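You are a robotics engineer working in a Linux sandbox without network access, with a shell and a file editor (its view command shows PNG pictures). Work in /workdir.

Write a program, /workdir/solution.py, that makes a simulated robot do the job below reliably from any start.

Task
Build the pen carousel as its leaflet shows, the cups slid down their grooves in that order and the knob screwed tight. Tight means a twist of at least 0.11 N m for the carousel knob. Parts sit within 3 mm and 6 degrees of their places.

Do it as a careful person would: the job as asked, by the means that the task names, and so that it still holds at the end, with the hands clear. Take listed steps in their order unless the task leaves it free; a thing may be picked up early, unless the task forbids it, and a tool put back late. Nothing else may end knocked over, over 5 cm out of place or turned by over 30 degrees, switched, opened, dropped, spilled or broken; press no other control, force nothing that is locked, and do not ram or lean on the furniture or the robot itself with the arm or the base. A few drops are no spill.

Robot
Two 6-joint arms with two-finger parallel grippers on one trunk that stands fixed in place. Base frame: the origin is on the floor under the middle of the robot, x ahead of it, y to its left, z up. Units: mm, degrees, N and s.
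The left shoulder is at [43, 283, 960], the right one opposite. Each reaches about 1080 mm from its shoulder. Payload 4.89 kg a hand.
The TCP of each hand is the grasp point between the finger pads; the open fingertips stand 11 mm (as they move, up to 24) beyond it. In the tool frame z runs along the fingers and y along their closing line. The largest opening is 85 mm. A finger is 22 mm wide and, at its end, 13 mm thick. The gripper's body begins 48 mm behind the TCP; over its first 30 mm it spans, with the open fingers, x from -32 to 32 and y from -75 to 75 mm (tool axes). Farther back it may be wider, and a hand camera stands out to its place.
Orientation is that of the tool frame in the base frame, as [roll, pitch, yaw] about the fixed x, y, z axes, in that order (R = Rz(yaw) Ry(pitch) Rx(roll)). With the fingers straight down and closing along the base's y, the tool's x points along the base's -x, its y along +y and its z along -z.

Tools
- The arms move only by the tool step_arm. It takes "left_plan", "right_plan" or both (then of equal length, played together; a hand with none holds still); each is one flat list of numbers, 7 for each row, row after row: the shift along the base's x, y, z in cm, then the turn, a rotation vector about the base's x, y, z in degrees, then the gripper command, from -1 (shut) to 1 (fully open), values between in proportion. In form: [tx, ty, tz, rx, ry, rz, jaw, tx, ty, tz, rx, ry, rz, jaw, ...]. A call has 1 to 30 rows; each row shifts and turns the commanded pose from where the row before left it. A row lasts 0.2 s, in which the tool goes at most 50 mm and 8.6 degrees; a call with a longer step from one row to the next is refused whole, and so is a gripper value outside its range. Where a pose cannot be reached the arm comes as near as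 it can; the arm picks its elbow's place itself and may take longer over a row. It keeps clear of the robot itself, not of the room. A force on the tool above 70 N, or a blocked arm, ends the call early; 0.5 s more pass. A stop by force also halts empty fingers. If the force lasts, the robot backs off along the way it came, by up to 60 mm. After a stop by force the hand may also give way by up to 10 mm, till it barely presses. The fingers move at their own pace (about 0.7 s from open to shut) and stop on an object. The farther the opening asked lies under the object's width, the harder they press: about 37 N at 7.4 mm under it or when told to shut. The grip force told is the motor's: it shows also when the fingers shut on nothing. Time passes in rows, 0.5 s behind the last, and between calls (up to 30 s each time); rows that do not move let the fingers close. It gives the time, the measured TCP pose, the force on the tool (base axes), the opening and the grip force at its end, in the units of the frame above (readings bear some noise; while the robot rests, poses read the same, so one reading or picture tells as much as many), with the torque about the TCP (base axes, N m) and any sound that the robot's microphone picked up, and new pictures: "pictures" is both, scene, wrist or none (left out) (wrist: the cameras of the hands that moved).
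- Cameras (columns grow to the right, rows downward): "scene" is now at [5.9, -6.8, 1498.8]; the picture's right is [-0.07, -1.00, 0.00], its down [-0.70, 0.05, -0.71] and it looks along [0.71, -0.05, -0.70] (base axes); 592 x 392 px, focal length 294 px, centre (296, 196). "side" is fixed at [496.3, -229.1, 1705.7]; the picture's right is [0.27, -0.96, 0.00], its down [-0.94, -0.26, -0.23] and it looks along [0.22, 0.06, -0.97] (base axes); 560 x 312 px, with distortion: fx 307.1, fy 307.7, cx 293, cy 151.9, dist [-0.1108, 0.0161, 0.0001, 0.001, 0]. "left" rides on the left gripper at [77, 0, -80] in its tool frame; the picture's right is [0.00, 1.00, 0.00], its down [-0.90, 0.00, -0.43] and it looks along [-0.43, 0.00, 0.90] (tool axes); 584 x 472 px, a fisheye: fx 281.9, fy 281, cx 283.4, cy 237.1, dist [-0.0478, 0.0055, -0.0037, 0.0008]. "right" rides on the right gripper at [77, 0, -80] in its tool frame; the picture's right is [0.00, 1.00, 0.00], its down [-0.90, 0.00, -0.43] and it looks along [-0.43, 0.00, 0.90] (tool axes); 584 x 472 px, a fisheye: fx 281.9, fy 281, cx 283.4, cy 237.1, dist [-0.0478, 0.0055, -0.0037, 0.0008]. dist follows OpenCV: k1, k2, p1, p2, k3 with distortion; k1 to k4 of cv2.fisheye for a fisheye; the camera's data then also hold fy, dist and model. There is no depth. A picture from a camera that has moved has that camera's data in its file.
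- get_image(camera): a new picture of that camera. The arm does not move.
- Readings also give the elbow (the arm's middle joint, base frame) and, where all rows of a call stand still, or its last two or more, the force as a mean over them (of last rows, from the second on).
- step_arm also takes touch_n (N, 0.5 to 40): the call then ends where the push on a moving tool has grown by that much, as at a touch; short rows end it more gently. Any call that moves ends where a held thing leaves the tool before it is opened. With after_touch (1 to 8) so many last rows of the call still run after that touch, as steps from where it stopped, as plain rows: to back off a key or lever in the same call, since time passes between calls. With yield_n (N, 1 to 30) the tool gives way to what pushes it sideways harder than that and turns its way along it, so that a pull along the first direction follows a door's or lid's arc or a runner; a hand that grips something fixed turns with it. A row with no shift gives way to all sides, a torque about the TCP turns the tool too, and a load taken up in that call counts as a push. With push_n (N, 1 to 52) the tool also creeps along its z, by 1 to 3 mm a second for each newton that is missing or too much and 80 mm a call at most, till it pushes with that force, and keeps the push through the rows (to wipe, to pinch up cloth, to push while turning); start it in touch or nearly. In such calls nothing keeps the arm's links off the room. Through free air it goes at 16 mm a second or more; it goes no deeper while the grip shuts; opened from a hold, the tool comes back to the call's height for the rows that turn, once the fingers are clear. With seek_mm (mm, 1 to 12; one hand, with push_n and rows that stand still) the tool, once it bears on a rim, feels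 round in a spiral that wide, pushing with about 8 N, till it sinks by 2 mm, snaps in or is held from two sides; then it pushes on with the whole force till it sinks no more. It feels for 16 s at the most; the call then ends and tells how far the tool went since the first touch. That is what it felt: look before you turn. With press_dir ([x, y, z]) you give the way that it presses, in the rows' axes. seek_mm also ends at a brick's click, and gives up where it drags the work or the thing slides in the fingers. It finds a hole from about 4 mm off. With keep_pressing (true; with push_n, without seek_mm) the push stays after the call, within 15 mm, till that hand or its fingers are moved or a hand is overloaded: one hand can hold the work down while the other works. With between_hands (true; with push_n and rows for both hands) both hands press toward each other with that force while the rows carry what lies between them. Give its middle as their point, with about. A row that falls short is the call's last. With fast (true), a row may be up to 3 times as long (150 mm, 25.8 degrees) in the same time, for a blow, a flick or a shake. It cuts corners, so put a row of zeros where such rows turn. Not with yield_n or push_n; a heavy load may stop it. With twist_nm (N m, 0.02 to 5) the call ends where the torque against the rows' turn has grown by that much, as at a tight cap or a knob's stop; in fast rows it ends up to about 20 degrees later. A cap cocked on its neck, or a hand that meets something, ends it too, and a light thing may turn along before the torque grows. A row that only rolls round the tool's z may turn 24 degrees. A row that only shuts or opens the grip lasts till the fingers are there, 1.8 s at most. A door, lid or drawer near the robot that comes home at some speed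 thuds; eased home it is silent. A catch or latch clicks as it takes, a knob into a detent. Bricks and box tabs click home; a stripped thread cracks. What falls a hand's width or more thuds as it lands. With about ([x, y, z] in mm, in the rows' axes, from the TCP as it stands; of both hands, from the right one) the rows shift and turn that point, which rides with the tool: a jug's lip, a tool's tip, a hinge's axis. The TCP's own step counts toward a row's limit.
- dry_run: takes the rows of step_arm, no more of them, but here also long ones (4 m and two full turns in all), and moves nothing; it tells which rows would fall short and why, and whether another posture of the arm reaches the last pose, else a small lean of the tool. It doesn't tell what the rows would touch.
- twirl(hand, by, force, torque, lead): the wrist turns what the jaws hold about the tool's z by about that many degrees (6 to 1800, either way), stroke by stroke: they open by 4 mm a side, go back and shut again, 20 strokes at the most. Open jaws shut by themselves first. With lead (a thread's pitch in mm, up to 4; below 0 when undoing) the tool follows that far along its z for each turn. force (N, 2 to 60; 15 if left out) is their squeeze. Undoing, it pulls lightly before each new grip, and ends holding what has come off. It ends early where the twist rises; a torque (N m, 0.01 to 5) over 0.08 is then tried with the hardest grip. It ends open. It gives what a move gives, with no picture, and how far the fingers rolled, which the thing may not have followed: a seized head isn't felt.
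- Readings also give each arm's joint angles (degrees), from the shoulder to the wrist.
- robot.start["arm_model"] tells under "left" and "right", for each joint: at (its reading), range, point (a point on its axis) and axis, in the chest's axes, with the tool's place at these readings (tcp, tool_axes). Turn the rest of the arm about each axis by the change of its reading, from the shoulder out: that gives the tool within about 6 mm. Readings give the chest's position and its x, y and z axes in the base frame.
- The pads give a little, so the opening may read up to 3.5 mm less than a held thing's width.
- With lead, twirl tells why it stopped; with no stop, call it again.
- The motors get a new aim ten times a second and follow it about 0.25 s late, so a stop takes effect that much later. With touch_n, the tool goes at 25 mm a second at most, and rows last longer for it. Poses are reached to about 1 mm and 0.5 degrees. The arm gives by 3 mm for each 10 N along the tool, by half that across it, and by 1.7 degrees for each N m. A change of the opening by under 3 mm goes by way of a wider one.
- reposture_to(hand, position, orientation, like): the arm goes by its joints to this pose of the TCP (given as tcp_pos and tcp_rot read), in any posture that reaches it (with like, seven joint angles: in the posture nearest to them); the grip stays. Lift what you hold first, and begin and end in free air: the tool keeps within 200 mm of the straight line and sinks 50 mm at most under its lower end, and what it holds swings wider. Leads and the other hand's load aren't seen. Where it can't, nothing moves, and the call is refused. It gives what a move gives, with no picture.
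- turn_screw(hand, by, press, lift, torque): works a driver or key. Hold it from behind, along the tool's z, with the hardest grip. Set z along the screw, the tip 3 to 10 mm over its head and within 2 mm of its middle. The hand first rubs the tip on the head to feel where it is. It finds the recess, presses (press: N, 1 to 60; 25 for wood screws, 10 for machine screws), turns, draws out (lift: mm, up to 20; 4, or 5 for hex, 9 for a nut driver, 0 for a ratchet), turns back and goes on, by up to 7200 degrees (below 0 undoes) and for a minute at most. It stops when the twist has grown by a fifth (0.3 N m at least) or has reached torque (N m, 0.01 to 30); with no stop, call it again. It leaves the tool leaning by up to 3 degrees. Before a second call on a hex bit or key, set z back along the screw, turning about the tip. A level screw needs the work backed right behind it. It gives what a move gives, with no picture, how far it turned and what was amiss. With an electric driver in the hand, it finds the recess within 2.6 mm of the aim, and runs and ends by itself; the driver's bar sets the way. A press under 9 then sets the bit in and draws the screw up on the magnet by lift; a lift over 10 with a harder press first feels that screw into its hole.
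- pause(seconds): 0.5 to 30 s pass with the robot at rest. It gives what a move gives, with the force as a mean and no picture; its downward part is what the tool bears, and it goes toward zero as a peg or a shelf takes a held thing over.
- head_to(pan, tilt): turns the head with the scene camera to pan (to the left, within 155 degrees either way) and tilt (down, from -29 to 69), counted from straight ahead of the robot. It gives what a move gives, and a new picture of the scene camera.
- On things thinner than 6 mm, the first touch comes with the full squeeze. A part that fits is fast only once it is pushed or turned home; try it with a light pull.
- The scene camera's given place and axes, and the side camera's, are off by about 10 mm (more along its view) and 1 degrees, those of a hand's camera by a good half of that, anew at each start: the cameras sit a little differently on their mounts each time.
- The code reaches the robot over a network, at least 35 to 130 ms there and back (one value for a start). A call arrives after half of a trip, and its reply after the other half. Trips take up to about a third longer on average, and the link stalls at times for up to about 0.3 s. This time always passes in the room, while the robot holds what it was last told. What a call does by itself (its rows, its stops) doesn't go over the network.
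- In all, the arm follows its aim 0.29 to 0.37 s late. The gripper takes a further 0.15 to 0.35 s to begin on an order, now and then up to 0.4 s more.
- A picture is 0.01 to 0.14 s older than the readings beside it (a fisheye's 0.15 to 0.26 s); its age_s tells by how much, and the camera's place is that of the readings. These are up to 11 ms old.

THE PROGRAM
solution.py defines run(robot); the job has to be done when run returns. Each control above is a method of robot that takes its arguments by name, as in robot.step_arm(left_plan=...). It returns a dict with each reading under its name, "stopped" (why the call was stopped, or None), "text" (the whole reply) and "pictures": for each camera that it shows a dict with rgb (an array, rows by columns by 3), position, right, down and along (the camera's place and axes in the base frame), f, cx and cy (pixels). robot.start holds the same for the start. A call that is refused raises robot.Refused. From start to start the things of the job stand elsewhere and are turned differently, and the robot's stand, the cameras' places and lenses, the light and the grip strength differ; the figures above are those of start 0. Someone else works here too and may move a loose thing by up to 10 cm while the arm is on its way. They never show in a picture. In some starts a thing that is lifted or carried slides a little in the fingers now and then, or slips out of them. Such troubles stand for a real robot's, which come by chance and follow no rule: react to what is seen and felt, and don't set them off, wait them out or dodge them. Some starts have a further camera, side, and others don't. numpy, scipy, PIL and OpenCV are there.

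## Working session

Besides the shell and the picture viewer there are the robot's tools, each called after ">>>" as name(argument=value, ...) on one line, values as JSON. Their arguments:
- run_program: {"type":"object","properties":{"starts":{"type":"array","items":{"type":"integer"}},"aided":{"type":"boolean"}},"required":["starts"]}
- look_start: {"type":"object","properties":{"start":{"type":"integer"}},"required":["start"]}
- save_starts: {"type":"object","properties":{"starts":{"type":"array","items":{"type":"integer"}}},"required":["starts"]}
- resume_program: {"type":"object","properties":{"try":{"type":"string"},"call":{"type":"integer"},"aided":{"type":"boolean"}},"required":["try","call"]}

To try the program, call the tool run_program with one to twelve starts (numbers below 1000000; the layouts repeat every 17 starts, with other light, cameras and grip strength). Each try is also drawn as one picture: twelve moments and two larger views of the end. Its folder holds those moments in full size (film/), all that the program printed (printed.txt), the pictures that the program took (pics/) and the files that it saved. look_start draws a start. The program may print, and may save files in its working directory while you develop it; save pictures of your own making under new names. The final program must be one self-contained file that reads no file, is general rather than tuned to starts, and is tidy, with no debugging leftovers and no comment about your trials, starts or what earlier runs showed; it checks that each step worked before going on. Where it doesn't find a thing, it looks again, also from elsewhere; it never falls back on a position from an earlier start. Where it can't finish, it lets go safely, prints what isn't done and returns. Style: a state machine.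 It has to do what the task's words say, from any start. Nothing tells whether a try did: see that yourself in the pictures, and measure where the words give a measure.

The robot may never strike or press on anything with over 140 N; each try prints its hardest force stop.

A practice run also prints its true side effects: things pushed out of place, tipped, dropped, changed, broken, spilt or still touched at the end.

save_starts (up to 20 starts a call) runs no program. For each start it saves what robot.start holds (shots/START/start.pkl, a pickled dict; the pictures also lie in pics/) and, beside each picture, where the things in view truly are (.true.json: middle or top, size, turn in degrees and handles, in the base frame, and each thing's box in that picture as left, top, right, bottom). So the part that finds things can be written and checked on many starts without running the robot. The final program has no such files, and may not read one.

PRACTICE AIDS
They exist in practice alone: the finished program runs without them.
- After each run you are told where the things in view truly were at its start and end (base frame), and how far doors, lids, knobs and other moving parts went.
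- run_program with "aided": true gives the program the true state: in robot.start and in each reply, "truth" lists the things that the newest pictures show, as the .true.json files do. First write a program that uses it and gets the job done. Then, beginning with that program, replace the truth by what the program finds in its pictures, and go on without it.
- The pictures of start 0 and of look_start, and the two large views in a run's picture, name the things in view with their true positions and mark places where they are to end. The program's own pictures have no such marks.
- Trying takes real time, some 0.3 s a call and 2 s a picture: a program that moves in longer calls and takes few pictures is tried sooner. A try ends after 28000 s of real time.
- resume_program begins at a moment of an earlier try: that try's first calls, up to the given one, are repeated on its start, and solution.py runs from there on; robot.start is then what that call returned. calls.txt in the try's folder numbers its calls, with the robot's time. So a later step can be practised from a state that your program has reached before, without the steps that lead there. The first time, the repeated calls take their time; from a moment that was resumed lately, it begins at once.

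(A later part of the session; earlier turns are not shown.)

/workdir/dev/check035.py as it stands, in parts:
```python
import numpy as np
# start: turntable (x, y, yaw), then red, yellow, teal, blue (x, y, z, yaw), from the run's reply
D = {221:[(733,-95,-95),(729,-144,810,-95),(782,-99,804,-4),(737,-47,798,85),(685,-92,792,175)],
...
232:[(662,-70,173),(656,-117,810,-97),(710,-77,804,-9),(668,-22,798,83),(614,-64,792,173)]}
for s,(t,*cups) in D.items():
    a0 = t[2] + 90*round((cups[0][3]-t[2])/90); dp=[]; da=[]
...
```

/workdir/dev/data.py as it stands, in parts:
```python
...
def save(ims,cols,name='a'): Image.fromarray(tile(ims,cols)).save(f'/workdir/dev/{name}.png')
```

View /workdir/runs/035_start226/film.png

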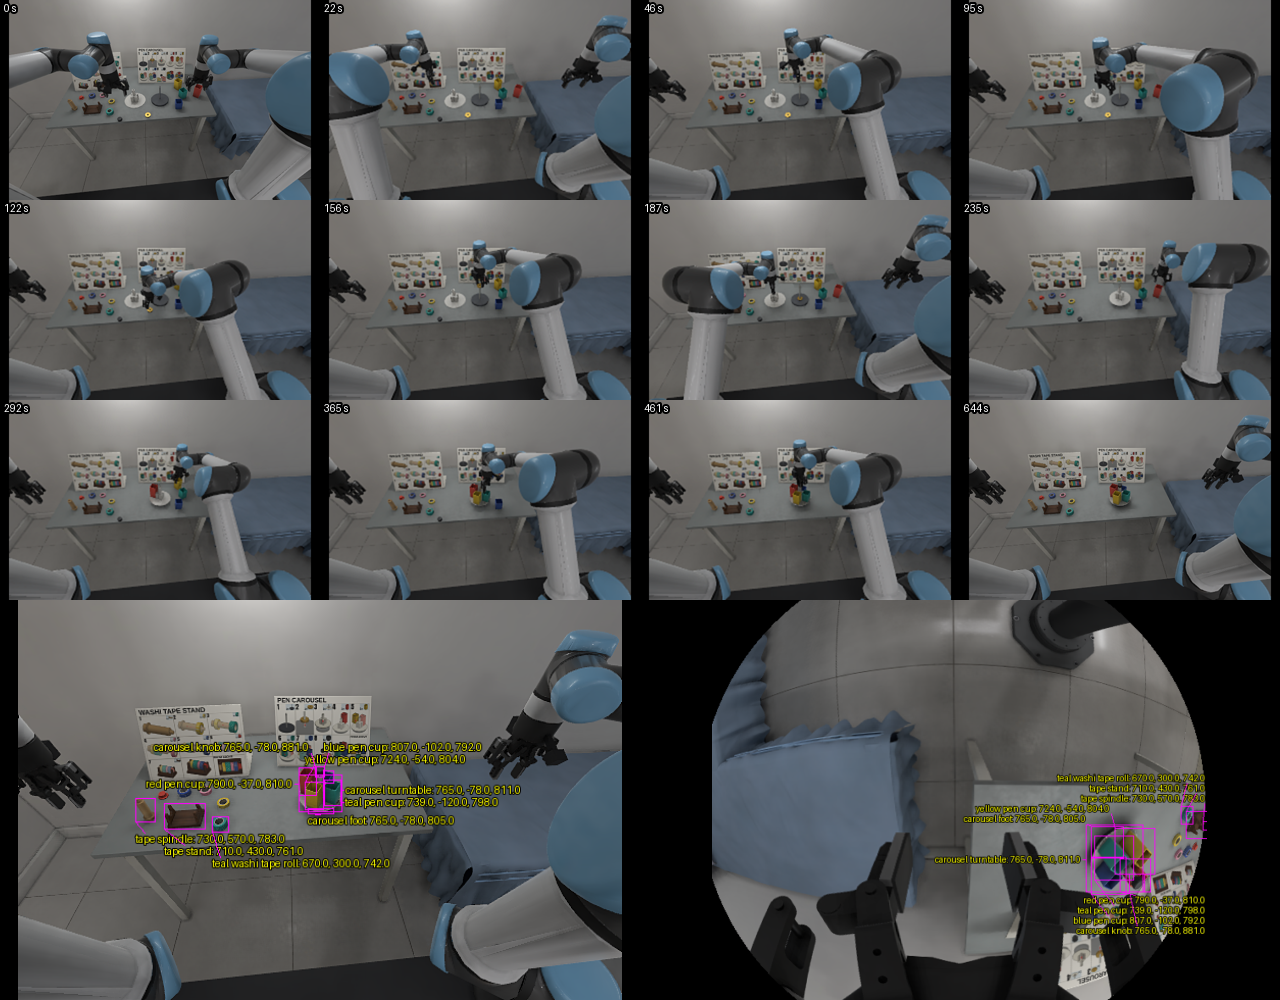

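>>> run_program(starts=[233,234,235,236,237,1003,2018,30031,40044,500057,600070,987654], aided=false)

```text
start 233: the program ran to its end; ended at 683 s after 309 calls; force stops 0; side effects: none; picture: runs/036_start233/film.png
truly, at the start (base frame, mm): carousel foot middle [730.0, -60.0, 805.0], turned -90.0 degrees; bearing ring middle [906.0, -113.0, 734.0], turned -145.0 degrees; carousel turntable middle [841.0, 122.0, 786.0], turned -91.0 degrees; red pen cup middle [652.0, -367.0, 780.0], turned 61.0 degrees; yellow pen cup middle [660.0, -226.0, 774.0], turned -62.0 degrees; teal pen cup middle [855.0, -203.0, 768.0], turned -77.0 degrees; blue pen cup middle [737.0, -398.0, 762.0], turned 9.0 degrees; carousel knob middle [625.0, 6.0, 743.0], turned 180.0 degrees; teal washi tape roll middle [670.0, 300.0, 742.0], turned -90.0 degrees; yellow washi tape roll middle [780.0, 305.0, 737.0], turned -90.0 degrees
truly, at the end (base frame, mm): carousel foot middle [730.0, -60.0, 805.0], turned -90.0 degrees; bearing ring middle [730.0, -60.0, 750.0], turned -150.0 degrees; carousel turntable middle [730.0, -60.0, 811.0], turned -104.0 degrees; red pen cup middle [742.0, -13.0, 810.0], turned 76.0 degrees; yellow pen cup middle [684.0, -48.0, 804.0], turned 166.0 degrees; teal pen cup middle [719.0, -106.0, 798.0], turned -104.0 degrees; blue pen cup middle [778.0, -71.0, 792.0], turned -14.0 degrees; carousel knob middle [730.0, -60.0, 881.0], turned 170.0 degrees; tape spindle middle [730.0, 570.0, 783.0], turned -90.0 degrees; tape stand middle [710.0, 430.0, 761.0], turned -90.0 degrees; teal washi tape roll middle [670.0, 300.0, 742.0], turned -90.0 degrees
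The ring is in its place.
The turntable is in its place.
The red cup is in its place.
carry: stopped in row 3 (right hand): the held thing left the tool; the commanded pose is now the measured one
The yellow cup is in its place.
The teal cup is in its place.
The blue cup is in its place.
The carousel is built and its knob is tight.

start 234: the program ran to its end; ended at 670 s after 298 calls; force stops 0; side effects: none; picture: runs/036_start234/film.png
truly, at the start (base frame, mm): carousel foot middle [790.0, -100.0, 805.0], turned 63.0 degrees; bearing ring middle [952.0, -19.0, 734.0], turned -2.0 degrees; carousel turntable middle [874.0, 106.0, 786.0], turned 177.0 degrees; red pen cup middle [851.0, -259.0, 780.0], turned 66.0 degrees; yellow pen cup middle [735.0, -392.0, 774.0], turned 110.0 degrees; teal pen cup middle [933.0, -357.0, 768.0], turned -83.0 degrees; blue pen cup middle [827.0, -346.0, 762.0], turned 80.0 degrees; carousel knob middle [738.0, 128.0, 743.0], turned 104.0 degrees; teal washi tape roll middle [720.0, 300.0, 742.0], turned -90.0 degrees; yellow washi tape roll middle [830.0, 305.0, 737.0], turned -90.0 degrees
truly, at the end (base frame, mm): carousel foot middle [790.0, -100.0, 805.0], turned 62.0 degrees; bearing ring middle [790.0, -100.0, 750.0], turned -15.0 degrees; carousel turntable middle [790.0, -100.0, 811.0], turned 179.0 degrees; red pen cup middle [790.0, -51.0, 810.0], turned 90.0 degrees; yellow pen cup middle [742.0, -99.0, 804.0], turned 179.0 degrees; teal pen cup middle [789.0, -148.0, 798.0], turned -91.0 degrees; blue pen cup middle [839.0, -100.0, 792.0], turned -1.0 degrees; carousel knob middle [790.0, -100.0, 881.0], turned 84.0 degrees; tape spindle middle [780.0, 570.0, 783.0],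 turned -90.0 degrees; tape stand middle [760.0, 430.0, 761.0], turned -90.0 degrees
The ring is in its place.
The turntable is in its place.
The red cup is in its place.
The yellow cup is not where it was.
The yellow cup is in its place.
The teal cup is in its place.
The blue cup is in its place.
The carousel is built and its knob is tight.

start 235: the program ran to its end; ended at 647 s after 289 calls; force stops 0; side effects: none; picture: runs/036_start235/film.png
truly, at the start (base frame, mm): carousel foot middle [743.0, -62.0, 805.0], turned 2.0 degrees; bearing ring middle [665.0, 204.0, 734.0], turned -91.0 degrees; carousel turntable middle [815.0, 135.0, 786.0], turned -70.0 degrees; red pen cup middle [895.0, -30.0, 780.0], turned 17.0 degrees; yellow pen cup middle [737.0, -224.0, 774.0], turned 43.0 degrees; teal pen cup middle [878.0, -159.0, 768.0], turned -161.0 degrees; blue pen cup middle [721.0, -306.0, 762.0], turned -7.0 degrees; carousel knob middle [603.0, 41.0, 743.0], turned 115.0 degrees; teal washi tape roll middle [670.0, 300.0, 742.0], turned -90.0 degrees; yellow washi tape roll middle [780.0, 305.0, 737.0], turned -90.0 degrees
truly, at the end (base frame, mm): carousel foot middle [742.0, -62.0, 805.0], turned -1.0 degrees; bearing ring middle [742.0, -62.0, 750.0], turned -107.0 degrees; carousel turntable middle [742.0, -61.0, 811.0], turned -94.0 degrees; red pen cup middle [790.0, -64.0, 810.0], turned -4.0 degrees; yellow pen cup middle [745.0, -13.0, 804.0], turned 87.0 degrees; teal pen cup middle [694.0, -59.0, 798.0], turned 177.0 degrees; blue pen cup middle [739.0, -110.0, 792.0], turned -94.0 degrees; carousel knob middle [742.0, -62.0, 881.0], turned 101.0 degrees; tape spindle middle [730.0, 570.0, 783.0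], turned -90.0 degrees; tape stand middle [710.0, 430.0, 761.0], turned -90.0 degrees; teal washi tape roll middle [670.0, 300.0, 742.0], turned -90.0 degrees
The ring is in its place.
The turntable is in its place.
The red cup is in its place.
The yellow cup is in its place.
The teal cup is not where it was.
The teal cup is in its place.
The blue cup is in its place.
The carousel is built and its knob is tight.

start 236: the program ran to its end; ended at 772 s after 360 calls; force stops 0; side effects: none; picture: runs/036_start236/film.png
truly, at the start (base frame, mm): carousel foot middle [889.0, -59.0, 805.0], turned 93.0 degrees; bearing ring middle [719.0, -61.0, 734.0], turned 63.0 degrees; carousel turntable middle [907.0, 149.0, 786.0], turned -75.0 degrees; red pen cup middle [991.0, -202.0, 780.0], turned 123.0 degrees; yellow pen cup middle [739.0, 39.0, 774.0], turned 69.0 degrees; teal pen cup middle [780.0, -186.0, 768.0], turned 33.0 degrees; blue pen cup middle [746.0, -331.0, 762.0], turned 108.0 degrees; carousel knob middle [750.0, 109.0, 743.0], turned -175.0 degrees; teal washi tape roll middle [770.0, 300.0, 742.0], turned -90.0 degrees; tape stand middle [810.0, 430.0, 761.0], turned -90.0 degrees; yellow washi tape roll middle [880.0, 305.0, 737.0], turned -90.0 degrees
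truly, at the end (base frame, mm): carousel foot middle [778.0, -201.0, 805.0], turned 76.0 degrees; bearing ring middle [778.0, -202.0, 750.0], turned -3.0 degrees; carousel turntable middle [778.0, -201.0, 811.0], turned -61.0 degrees; red pen cup middle [755.0, -159.0, 810.0], turned 119.0 degrees; yellow pen cup middle [735.0, -224.0, 804.0], turned -151.0 degrees; teal pen cup middle [801.0, -243.0, 798.0], turned -61.0 degrees; blue pen cup middle [820.0, -177.0, 792.0], turned 29.0 degrees; carousel knob middle [778.0, -201.0, 881.0], turned 150.0 degrees
The carousel is not where it was.
The ring is in its place.
The turntable is in its place.
The red cup is in its place.
The yellow cup is in its place.
The teal cup is in its place.
The blue cup is in its place.
The carousel is built and its knob is tight.

start 237: the program ran to its end; ended at 670 s after 295 calls; force stops 0; side effects: none; picture: runs/036_start237/film.png
truly, at the start (base frame, mm): carousel foot middle [749.0, -197.0, 805.0], turned -95.0 degrees; bearing ring middle [922.0, -201.0, 734.0], turned 134.0 degrees; carousel turntable middle [846.0, 67.0, 786.0], turned 3.0 degrees; red pen cup middle [781.0, -416.0, 780.0], turned 122.0 degrees; yellow pen cup middle [912.0, -308.0, 774.0], turned -6.0 degrees; teal pen cup middle [670.0, 2.0, 768.0], turned 81.0 degrees; blue pen cup middle [692.0, -325.0, 762.0], turned -59.0 degrees; carousel knob middle [695.0, 115.0, 743.0], turned 147.0 degrees; teal washi tape roll middle [720.0, 200.0, 742.0], turned -90.0 degrees; yellow washi tape roll middle [830.0, 205.0, 737.0], turned -90.0 degrees; tape stand middle [760.0, 330.0, 761.0], turned -90.0 degrees
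truly, at the end (base frame, mm): carousel foot middle [749.0, -197.0, 805.0], turned -95.0 degrees; bearing ring middle [749.0, -197.0, 750.0], turned 113.0 degrees; carousel turntable middle [749.0, -197.0, 811.0], turned 0.0 degrees; red pen cup middle [749.0, -149.0, 810.0], turned 91.0 degrees; yellow pen cup middle [701.0, -197.0, 804.0], turned 180.0 degrees; teal pen cup middle [749.0, -246.0, 798.0], turned -90.0 degrees; blue pen cup middle [798.0, -197.0, 792.0], turned 0.0 degrees; carousel knob middle [749.0, -197.0, 881.0], turned 133.0 degrees; tape spindle middle [780.0, 470.0, 783.0], turned -90.0 degrees
The ring is in its place.
The turntable is in its place.
The red cup is in its place.
The yellow cup is in its place.
The teal cup is in its place.
The blue cup is in its place.
The carousel is built and its knob is tight.

start 1003: the program ran to its end; ended at 735 s after 355 calls; force stops 0; side effects: none; picture: runs/036_start1003/film.png
truly, at the start (base frame, mm): carousel foot middle [734.0, -96.0, 805.0], turned -98.0 degrees; bearing ring middle [623.0, 72.0, 734.0], turned -10.0 degrees; carousel turntable middle [804.0, 123.0, 786.0], turned -73.0 degrees; red pen cup middle [725.0, -291.0, 780.0], turned -96.0 degrees; yellow pen cup middle [849.0, -241.0, 774.0], turned 151.0 degrees; teal pen cup middle [904.0, -85.0, 768.0], turned 76.0 degrees; blue pen cup middle [639.0, -237.0, 762.0], turned -132.0 degrees; carousel knob middle [654.0, 199.0, 743.0], turned 172.0 degrees; teal washi tape roll middle [670.0, 300.0, 742.0], turned -90.0 degrees; yellow washi tape roll middle [780.0, 305.0, 737.0], turned -90.0 degrees; tape stand middle [710.0, 430.0, 761.0], turned -90.0 degrees
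truly, at the end (base frame, mm): carousel foot middle [734.0, -96.0, 805.0], turned -101.0 degrees; bearing ring middle [734.0, -96.0, 750.0], turned -20.0 degrees; carousel turntable middle [734.0, -97.0, 811.0], turned -93.0 degrees; red pen cup middle [731.0, -145.0, 810.0], turned -93.0 degrees; yellow pen cup middle [782.0, -99.0, 804.0], turned -3.0 degrees; teal pen cup middle [737.0, -48.0, 798.0], turned 87.0 degrees; blue pen cup middle [686.0, -95.0, 792.0], turned 177.0 degrees; carousel knob middle [734.0, -96.0, 881.0], turned 154.0 degrees; tape spindle middle [730.0, 570.0, 783.0], turned -90.0 degrees; tape stand middle [710.0, 430.0, 761.0], turned -90.0 degrees; teal washi tape roll middle [670.0, 300.0, 742.0], turned -90.0 degrees
carry: stopped in row 3 (right hand): the held thing left the tool; the commanded pose is now the measured one
The ring is in its place.
The turntable is in its place.
The red cup is in its place.
The yellow cup is in its place.
set_down: something is in the way on the table
The teal cup is in its place.
The blue cup is in its place.
The carousel is built and its knob is tight.

start 2018: the program ran to its end; ended at 704 s after 287 calls; force stops 0; side effects: none; picture: runs/036_start2018/film.png
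truly, at the start (base frame, mm): carousel foot middle [730.0, -60.0, 805.0], turned -90.0 degrees; bearing ring middle [906.0, -113.0, 734.0], turned -145.0 degrees; carousel turntable middle [841.0, 122.0, 786.0], turned -91.0 degrees; red pen cup middle [652.0, -367.0, 780.0], turned 61.0 degrees; yellow pen cup middle [660.0, -226.0, 774.0], turned -62.0 degrees; teal pen cup middle [855.0, -203.0, 768.0], turned -77.0 degrees; blue pen cup middle [737.0, -398.0, 762.0], turned 9.0 degrees; carousel knob middle [625.0, 6.0, 743.0], turned 180.0 degrees; teal washi tape roll middle [670.0, 300.0, 742.0], turned -90.0 degrees; yellow washi tape roll middle [780.0, 305.0, 737.0], turned -90.0 degrees; tape stand middle [710.0, 430.0, 761.0], turned -90.0 degrees
truly, at the end (base frame, mm): carousel foot middle [730.0, -60.0, 805.0], turned -92.0 degrees; bearing ring middle [729.0, -60.0, 750.0], turned -152.0 degrees; carousel turntable middle [730.0, -60.0, 811.0], turned -107.0 degrees; red pen cup middle [744.0, -13.0, 810.0], turned 74.0 degrees; yellow pen cup middle [684.0, -46.0, 804.0], turned 163.0 degrees; teal pen cup middle [716.0, -106.0, 798.0], turned -107.0 degrees; blue pen cup middle [776.0, -74.0, 792.0], turned -17.0 degrees; carousel knob middle [730.0, -60.0, 881.0], turned 150.0 degrees; tape spindle middle [730.0, 570.0, 783.0], turned -90.0 degrees; tape stand middle [710.0, 430.0, 761.0], turned -90.0 degrees; teal washi tape roll middle [670.0, 300.0, 742.0], turned -90.0 degrees
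The ring is in its place.
The turntable is in its place.
The red cup is in its place.
The yellow cup is in its place.
The teal cup is in its place.
The blue cup is in its place.
The carousel is built and its knob is tight.

start 30031: the program ran to its end; ended at 738 s after 342 calls; force stops 0; side effects: none; picture: runs/036_start30031/film.png
truly, at the start (base frame, mm): carousel foot middle [749.0, -46.0, 805.0], turned -80.0 degrees; bearing ring middle [628.0, 76.0, 734.0], turned -78.0 degrees; carousel turntable middle [798.0, 149.0, 786.0], turned -96.0 degrees; red pen cup middle [881.0, -9.0, 780.0], turned -48.0 degrees; yellow pen cup middle [787.0, -333.0, 774.0], turned 29.0 degrees; teal pen cup middle [655.0, -261.0, 768.0], turned -99.0 degrees; blue pen cup middle [835.0, -217.0, 762.0], turned 79.0 degrees; carousel knob middle [665.0, 210.0, 743.0], turned -113.0 degrees; teal washi tape roll middle [670.0, 300.0, 742.0], turned -90.0 degrees; yellow washi tape roll middle [780.0, 305.0, 737.0], turned -90.0 degrees; tape stand middle [710.0, 430.0, 761.0], turned -90.0 degrees
truly, at the end (base frame, mm): carousel foot middle [749.0, -48.0, 805.0], turned -87.0 degrees; bearing ring middle [749.0, -48.0, 750.0], turned -114.0 degrees; carousel turntable middle [749.0, -48.0, 811.0], turned -124.0 degrees; red pen cup middle [789.0, -75.0, 810.0], turned -34.0 degrees; yellow pen cup middle [776.0, -8.0, 804.0], turned 56.0 degrees; teal pen cup middle [709.0, -22.0, 798.0], turned 146.0 degrees; blue pen cup middle [722.0, -89.0, 792.0], turned -124.0 degrees; carousel knob middle [749.0, -48.0, 881.0], turned -131.0 degrees; tape spindle middle [730.0, 570.0, 783.0], turned -90.0 degrees; tape stand middle [710.0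, 430.0, 761.0], turned -90.0 degrees; teal washi tape roll middle [670.0, 300.0, 742.0], turned -90.0 degrees
carry: stopped in row 3 (right hand): the held thing left the tool; the commanded pose is now the measured one
The ring is in its place.
The turntable is in its place.
The red cup is in its place.
The yellow cup is in its place.
The teal cup is in its place.
The blue cup is not where it was.
The blue cup is in its place.
The carousel is built and its knob is tight.

start 40044: the program ran to its end; ended at 674 s after 301 calls; force stops 0; side effects: none; picture: runs/036_start40044/film.png
truly, at the start (base frame, mm): carousel foot middle [749.0, -46.0, 805.0], turned -80.0 degrees; bearing ring middle [628.0, 76.0, 734.0], turned -78.0 degrees; carousel turntable middle [798.0, 149.0, 786.0], turned -96.0 degrees; red pen cup middle [881.0, -9.0, 780.0], turned -48.0 degrees; yellow pen cup middle [787.0, -333.0, 774.0], turned 29.0 degrees; teal pen cup middle [655.0, -261.0, 768.0], turned -99.0 degrees; blue pen cup middle [835.0, -217.0, 762.0], turned 79.0 degrees; carousel knob middle [665.0, 211.0, 743.0], turned -113.0 degrees; teal washi tape roll middle [670.0, 300.0, 742.0], turned -90.0 degrees; yellow washi tape roll middle [780.0, 305.0, 737.0], turned -90.0 degrees; tape stand middle [710.0, 430.0, 761.0], turned -90.0 degrees; pink washi tape roll middle [860.0, 390.0, 737.0], turned -90.0 degrees; blue washi tape roll middle [860.0, 475.0, 740.0], turned -90.0 degrees; tape spindle middle [730.0, 570.0, 783.0], turned -90.0 degrees
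truly, at the end (base frame, mm): carousel foot middle [749.0, -46.0, 805.0], turned -94.0 degrees; bearing ring middle [749.0, -46.0, 750.0], turned -115.0 degrees; carousel turntable middle [749.0, -46.0, 811.0], turned -132.0 degrees; red pen cup middle [781.0, -10.0, 810.0], turned 48.0 degrees; yellow pen cup middle [713.0, -14.0, 804.0], turned 138.0 degrees; teal pen cup middle [716.0, -81.0, 798.0], turned -132.0 degrees; blue pen cup middle [785.0, -78.0, 792.0], turned -42.0 degrees; carousel knob middle [749.0, -46.0, 881.0], turned -140.0 degrees; tape spindle middle [730.0, 570.0, 783.0], turned -90.0 degrees; tape stand middle [710.0, 430.0, 761.0], turned -90.0 degrees; teal washi tape roll middle [670.0, 300.0, 742.0], turned -90.0 degrees
The ring is in its place.
The turntable is in its place.
The red cup is in its place.
The yellow cup is in its place.
The teal cup is in its place.
The blue cup is in its place.
The carousel is built and its knob is tight.

start 500057: the program ran to its end; ended at 802 s after 389 calls; force stops 0; side effects: none; picture: runs/036_start500057/film.png
truly, at the start (base frame, mm): carousel foot middle [757.0, -63.0, 805.0], turned -87.0 degrees; bearing ring middle [768.0, -205.0, 734.0], turned -56.0 degrees; carousel turntable middle [821.0, 136.0, 786.0], turned -72.0 degrees; red pen cup middle [669.0, -271.0, 780.0], turned 169.0 degrees; yellow pen cup middle [644.0, -190.0, 774.0], turned -94.0 degrees; teal pen cup middle [910.0, -135.0, 768.0], turned -108.0 degrees; blue pen cup middle [834.0, -301.0, 762.0], turned 10.0 degrees; carousel knob middle [682.0, 63.0, 743.0], turned 87.0 degrees; teal washi tape roll middle [670.0, 300.0, 742.0], turned -90.0 degrees; yellow washi tape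 roll middle [780.0, 305.0, 737.0], turned -90.0 degrees; tape stand middle [710.0, 430.0, 761.0], turned -90.0 degrees
truly, at the end (base frame, mm): carousel foot middle [757.0, -63.0, 805.0], turned -87.0 degrees; bearing ring middle [758.0, -63.0, 750.0], turned -1.0 degrees; carousel turntable middle [757.0, -62.0, 811.0], turned -92.0 degrees; red pen cup middle [709.0, -60.0, 810.0], turned 178.0 degrees; yellow pen cup middle [755.0, -110.0, 804.0], turned -92.0 degrees; teal pen cup middle [805.0, -64.0, 798.0], turned -2.0 degrees; blue pen cup middle [759.0, -13.0, 792.0], turned 88.0 degrees; carousel knob middle [757.0, -63.0, 881.0], turned 123.0 degrees; tape spindle middle [730.0, 570.0, 783.0], turned -90.0 degrees; tape stand middle [710.0, 430.0, 761.0], turned -90.0 degrees; teal washi tape roll middle [670.0, 300.0, 742.0], turned -90.0 degrees
carry: stopped in row 4 (right hand): the held thing left the tool; the commanded pose is now the measured one
The ring is in its place.
carry: stopped in row 2 (left hand): the held thing left the tool; the commanded pose is now the measured one
The turntable is in its place.
carry: the red cup does not sit in the fingers as it did
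The red cup is in its place.
carry: the yellow cup does not sit in the fingers as it did
The yellow cup is in its place.
The teal cup is in its place.
The blue cup is in its place.
The carousel is built and its knob is tight.

start 600070: the program ran to its end; ended at 639 s after 283 calls; force stops 0; side effects: none; picture: runs/036_start600070/film.png
truly, at the start (base frame, mm): carousel foot middle [709.0, -62.0, 805.0], turned -86.0 degrees; bearing ring middle [892.0, -99.0, 734.0], turned 97.0 degrees; carousel turntable middle [751.0, 124.0, 786.0], turned -95.0 degrees; red pen cup middle [665.0, -233.0, 780.0], turned 69.0 degrees; yellow pen cup middle [764.0, -248.0, 774.0], turned -77.0 degrees; teal pen cup middle [834.0, -352.0, 768.0], turned 75.0 degrees; blue pen cup middle [856.0, -186.0, 762.0], turned 7.0 degrees; carousel knob middle [878.0, 85.0, 743.0], turned 51.0 degrees; teal washi tape roll middle [670.0, 300.0, 742.0], turned -90.0 degrees; yellow washi tape roll middle [780.0, 305.0, 737.0], turned -90.0 degrees; tape stand middle [710.0, 430.0, 761.0], turned -90.0 degrees
truly, at the end (base frame, mm): carousel foot middle [709.0, -62.0, 805.0], turned -86.0 degrees; bearing ring middle [709.0, -63.0, 750.0], turned 84.0 degrees; carousel turntable middle [710.0, -62.0, 811.0], turned -108.0 degrees; red pen cup middle [725.0, -17.0, 810.0], turned 72.0 degrees; yellow pen cup middle [664.0, -48.0, 804.0], turned 162.0 degrees; teal pen cup middle [695.0, -108.0, 798.0], turned -108.0 degrees; blue pen cup middle [756.0, -77.0, 792.0], turned -17.0 degrees; carousel knob middle [709.0, -62.0, 881.0], turned 38.0 degrees; tape spindle middle [730.0, 570.0, 783.0], turned -90.0 degrees; tape stand middle [710.0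, 430.0, 761.0], turned -90.0 degrees; teal washi tape roll middle [670.0, 300.0, 742.0], turned -90.0 degrees
The ring is in its place.
The turntable is in its place.
The red cup is in its place.
The yellow cup is in its place.
The teal cup is in its place.
The blue cup is in its place.
The carousel is built and its knob is tight.

start 987654: the program ran to its end; ended at 674 s after 282 calls; force stops 0; side effects: none; picture: runs/036_start987654/film.png
truly, at the start (base frame, mm): carousel foot middle [765.0, -78.0, 805.0], turned -105.0 degrees; bearing ring middle [619.0, 23.0, 734.0], turned 37.0 degrees; carousel turntable middle [782.0, 121.0, 786.0], turned -98.0 degrees; red pen cup middle [791.0, -388.0, 780.0], turned 141.0 degrees; yellow pen cup middle [898.0, -248.0, 774.0], turned 34.0 degrees; teal pen cup middle [790.0, -264.0, 768.0], turned -155.0 degrees; blue pen cup middle [683.0, -212.0, 762.0], turned 177.0 degrees; carousel knob middle [592.0, 219.0, 743.0], turned 59.0 degrees; teal washi tape roll middle [670.0, 300.0, 742.0], turned -90.0 degrees; yellow washi tape roll middle [780.0, 305.0, 737.0], turned -90.0 degrees
truly, at the end (base frame, mm): carousel foot middle [765.0, -78.0, 805.0], turned -116.0 degrees; bearing ring middle [766.0, -78.0, 750.0], turned 5.0 degrees; carousel turntable middle [766.0, -78.0, 811.0], turned -128.0 degrees; red pen cup middle [795.0, -40.0, 810.0], turned 52.0 degrees; yellow pen cup middle [728.0, -49.0, 804.0], turned 142.0 degrees; teal pen cup middle [736.0, -117.0, 798.0], turned -126.0 degrees; blue pen cup middle [804.0, -108.0, 792.0], turned -37.0 degrees; carousel knob middle [765.0, -78.0, 881.0], turned 142.0 degrees; tape spindle middle [730.0, 570.0,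 783.0], turned -90.0 degrees; tape stand middle [710.0, 430.0, 761.0], turned -90.0 degrees; teal washi tape roll middle [670.0, 300.0, 742.0], turned -90.0 degrees
The ring is not where it was.
The ring is in its place.
The turntable is in its place.
The red cup is in its place.
The yellow cup is in its place.
The teal cup is in its place.
The blue cup is in its place.
The carousel is built and its knob is tight.
```

```bash
cd /workdir && python3 - <<'E'
import re
s=open('dev/check035.py').read()
D='''D = {233:[(730,-60,-104),(742,-13,810,76),(684,-48,804,166),(719,-106,798,-104),(778,-71,792,-14)],
234:[(790,-100,179),(790,-51,810,90),(742,-99,804,179),(789,-148,798,-91),(839,-100,792,-1)],
235:[(742,-61,-94),(790,-64,810,-4),(745,-13,804,87),(694,-59,798,177),(739,-110,792,-94)],
236:[(778,-201,-61),(755,-159,810,119),(735,-224,804,-151),(801,-243,798,-61),(820,-177,792,29)],
237:[(749,-197,0),(749,-149,810,91),(701,-197,804,180),(749,-246,798,-90),(798,-197,792,0)],
1003:[(734,-97,-93),(731,-145,810,-93),(782,-99,804,-3),(737,-48,798,87),(686,-95,792,177)],
2018:[(730,-60,-107),(744,-13,810,74),(684,-46,804,163),(716,-106,798,-107),(776,-74,792,-17)],
30031:[(749,-48,-124),(789,-75,810,-34),(776,-8,804,56),(709,-22,798,146),(722,-89,792,-124)],
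40044:[(749,-46,-132),(781,-10,810,48),(713,-14,804,138),(716,-81,798,-132),(785,-78,792,-42)],
500057:[(757,-62,-92),(709,-60,810,178),(755,-110,804,-92),(805,-64,798,-2),(759,-13,792,88)],
600070:[(710,-62,-108),(725,-17,810,72),(664,-48,804,162),(695,-108,798,-108),(756,-77,792,-17)],
987654:[(766,-78,-128),(795,-40,810,52),(728,-49,804,142),(736,-117,798,-126),(804,-108,792,-37)]}
'''
exec('import numpy as np\n'+D+s[s.index('for s,(t'):])
E
md5sum solution.py; ls runs/036_start1003/pics | grep png | tr '\n' ' '; echo; grep -n "get_image\|twirl" runs/036_start1003/calls.txt | cut -d: -f2 | tr '\n' ';'; echo; sed -n 195,262p runs/036_start1003/calls.txt | tr '\n' ';'; echo; grep -c "left the tool" runs/03[56]_*/printed.txt | grep -v ":0"; grep -c "does not sit" runs/03[56]_*/printed.txt | grep -v ":0"
```

```text
233 max mm 1.6 max deg 0
234 max mm 1.3 max deg 1
235 max mm 1.4 max deg 1
236 max mm 1.1 max deg 0
237 max mm 1.0 max deg 1
1003 max mm 1.2 max deg 0
2018 max mm 1.1 max deg 1
30031 max mm 1.2 max deg 0
40044 max mm 1.1 max deg 0
500057 max mm 1.1 max deg 0
600070 max mm 0.9 max deg 1
987654 max mm 1.3 max deg 2
f809a2d27493c7216adc3a3abc4b4c38  solution.py
000_left.png 000_right.png 000_scene.png 000_side.png 007_left.png 012_left.png 017_left.png 022_left.png 027_left.png 034_right.png 039_right.png 044_right.png 049_right.png 054_right.png 060_right.png 074_right.png 078_right.png 092_right.png 097_right.png 107_right.png 116_left.png 131_left.png 135_left.png 148_left.png 156_right.png 168_right.png 174_right.png 183_right.png 189_right.png 203_right.png 208_right.png 217_right.png 222_right.png 227_right.png 237_right.png 245_right.png 251_right.png 255_right.png 269_right.png 275_right.png 282_right.png 288_right.png 299_right.png 307_right.png 314_right.png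 321_right.png 331_right.png 340_right.png 349_right.png 355_right.png 366_right.png 371_right.png 381_right.png 385_right.png 391_right.png 396_right.png 
6 6.5 s get_image;10 11.9 s get_image;14 17.5 s get_image;18 23.0 s get_image;22 28.3 s get_image;28 39.4 s get_image;32 44.7 s get_image;36 50.3 s get_image;40 55.8 s get_image;44 61.4 s get_image;49 98.2 s get_image;60 115.7 s get_image;64 120.1 s get_image;76 139.4 s get_image;80 143.5 s get_image;89 159.1 s get_image;96 176.5 s get_image;109 195.2 s get_image;113 200.7 s get_image;124 221.2 s get_image;131 235.3 s get_image;142 253.4 s get_image;147 258.6 s get_image;155 273.5 s get_image;160 284.1 s get_image;173 306.0 s get_image;178 310.8 s get_image;186 325.1 s get_image;191 334.1 s get_image;195 338.9 s get_image;205 352.8 s get_image;212 360.4 s get_image;218 369.5 s get_image;222 373.1 s get_image;235 394.1 s get_image;240 398.8 s get_image;247 411.9 s get_image;252 417.6 s get_image;263 435.6 s get_image;270 443.9 s get_image;277 453.6 s get_image;284 462.6 s get_image;293 473.7 s get_image;302 484.4 s get_image;310 498.4 s get_image;316 508.3 s get_image;326 526.2 s get_image;331 532.2 s get_image;340 556.2 s get_image;341 613.0 s twirl;343 614.1 s get_image;346 671.9 s twirl;348 673.0 s get_image;350 726.7 s twirl;352 727.8 s get_image;
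195 338.9 s get_image;196 341.9 s step_arm;197 343.9 s step_arm;198 345.6 s step_arm;199 346.9 s step_arm;200 348.0 s step_arm;201 348.9 s step_arm;202 350.8 s step_arm;203 351.7 s step_arm;204 352.7 s pause;205 352.8 s get_image;206 354.3 s step_arm;207 355.7 s step_arm;208 356.9 s step_arm;209 358.4 s step_arm;210 359.3 s step_arm;211 360.4 s pause;212 360.4 s get_image;213 361.8 s step_arm;214 365.4 s step_arm;215 367.1 s step_arm;216 368.4 s step_arm;217 369.4 s pause;218 369.5 s get_image;219 371.1 s step_arm;220 372.0 s step_arm;221 373.0 s pause;222 373.1 s get_image;223 376.1 s step_arm;224 377.0 s step_arm;225 377.9 s step_arm;226 378.8 s step_arm;227 381.0 s step_arm;228 382.7 s step_arm;229 386.4 s step_arm;230 387.9 s step_arm;231 389.6 s step_arm;232 391.9 s step_arm;233 393.1 s step_arm;234 394.1 s pause;235 394.1 s get_image;236 395.5 s step_arm;237 396.4 s step_arm;238 397.8 s step_arm;239 398.8 s pause;240 398.8 s get_image;241 400.5 s step_arm;242 404.8 s step_arm;243 408.1 s step_arm;244 409.4 s step_arm;245 410.8 s step_arm;246 411.8 s pause;247 411.9 s get_image;248 413.3 s step_arm;249 415.2 s step_arm;250 416.5 s step_arm;251 417.6 s pause;252 417.6 s get_image;253 420.7 s step_arm;254 421.6 s step_arm;255 423.8 s step_arm;256 425.5 s step_arm;257 429.3 s step_arm;258 430.8 s step_arm;259 432.1 s step_arm;260 433.4 s step_arm;261 434.5 s step_arm;262 435.6 s pause;
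runs/035_start226/printed.txt:1
runs/036_start1003/printed.txt:1
runs/036_start233/printed.txt:1
runs/036_start30031/printed.txt:1
runs/036_start500057/printed.txt:2
runs/035_start229/printed.txt:1
runs/036_start500057/printed.txt:2
```

View /workdir/runs/036_start1003/film.png

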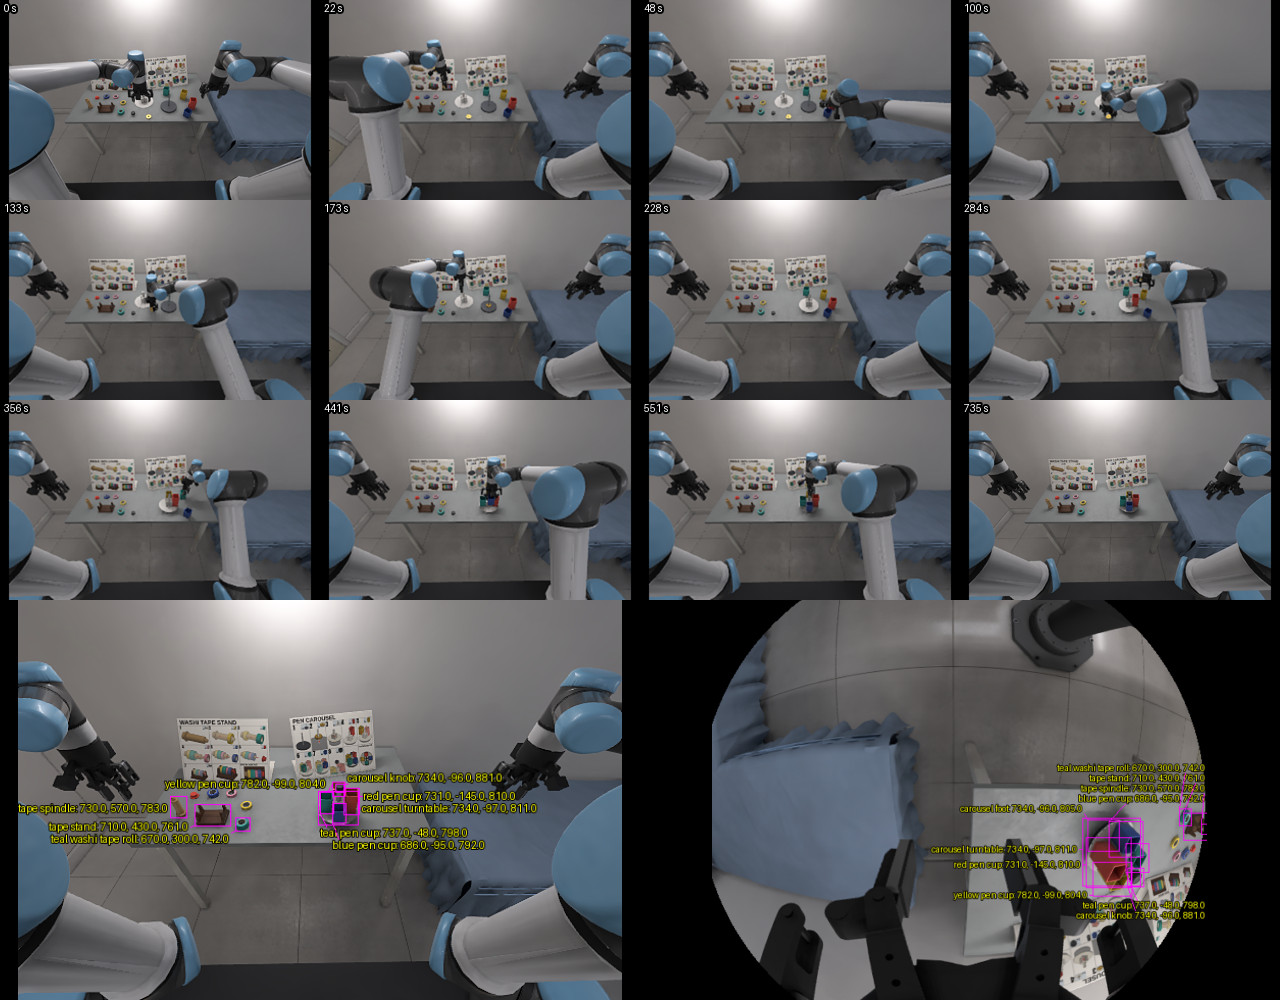

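```bash
cd /workdir && python3 - <<'E'
from PIL import Image, ImageDraw
n=['222','227','237','245','251','255']
W=Image.new('RGB',(584*3,472*2))
for k,x in enumerate(n):
    im=Image.open(f'runs/036_start1003/pics/{x}_right.png').convert('RGB'); ImageDraw.Draw(im).text((5,5),x,fill='yellow'); W.paste(im,(584*(k%3),472*(k//3)))
W.save('dev/b1003.png')
E
cat runs/036_start1003/pics/237_right.json | head -c 500; echo; cat runs/036_start1003/pics/245_right.json | head -c 500
```

```text
{"position": [850.3, -327.8, 886.4], "right": [-1.0, 0.0015, -0.0039], "down": [-0.0013, 0.7868, 0.6172], "along": [0.0039, 0.6172, -0.7868], "f": 281.9, "cx": 283.4, "cy": 237.1, "fy": 281.0, "dist": [-0.0478, 0.0055, -0.0037, 0.0008], "model": "fisheye", "age_s": 0.165}
{"position": [780.4, -364.5, 883.8], "right": [-0.9999, 0.01, 0.0098], "down": [0.014, 0.7858, 0.6184], "along": [-0.0015, 0.6185, -0.7859], "f": 281.9, "cx": 283.4, "cy": 237.1, "fy": 281.0, "dist": [-0.0478, 0.0055, -0.0037, 0.0008], "model": "fisheye", "age_s": 0.182}
```

View /workdir/dev/b1003.png

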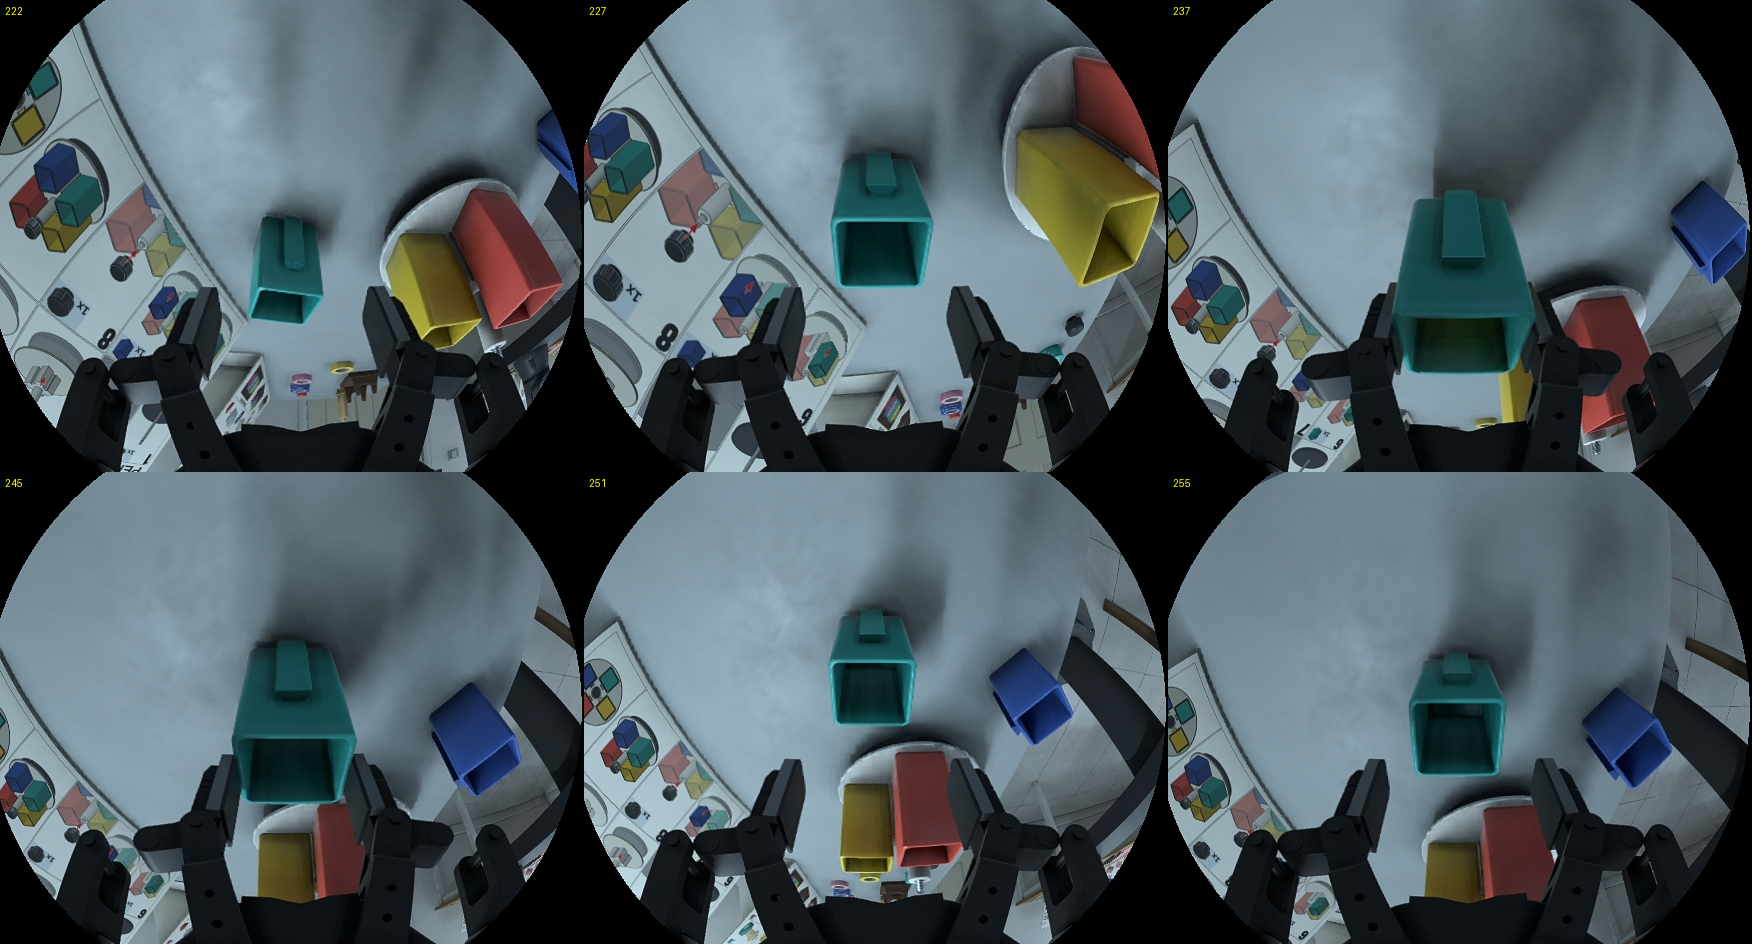

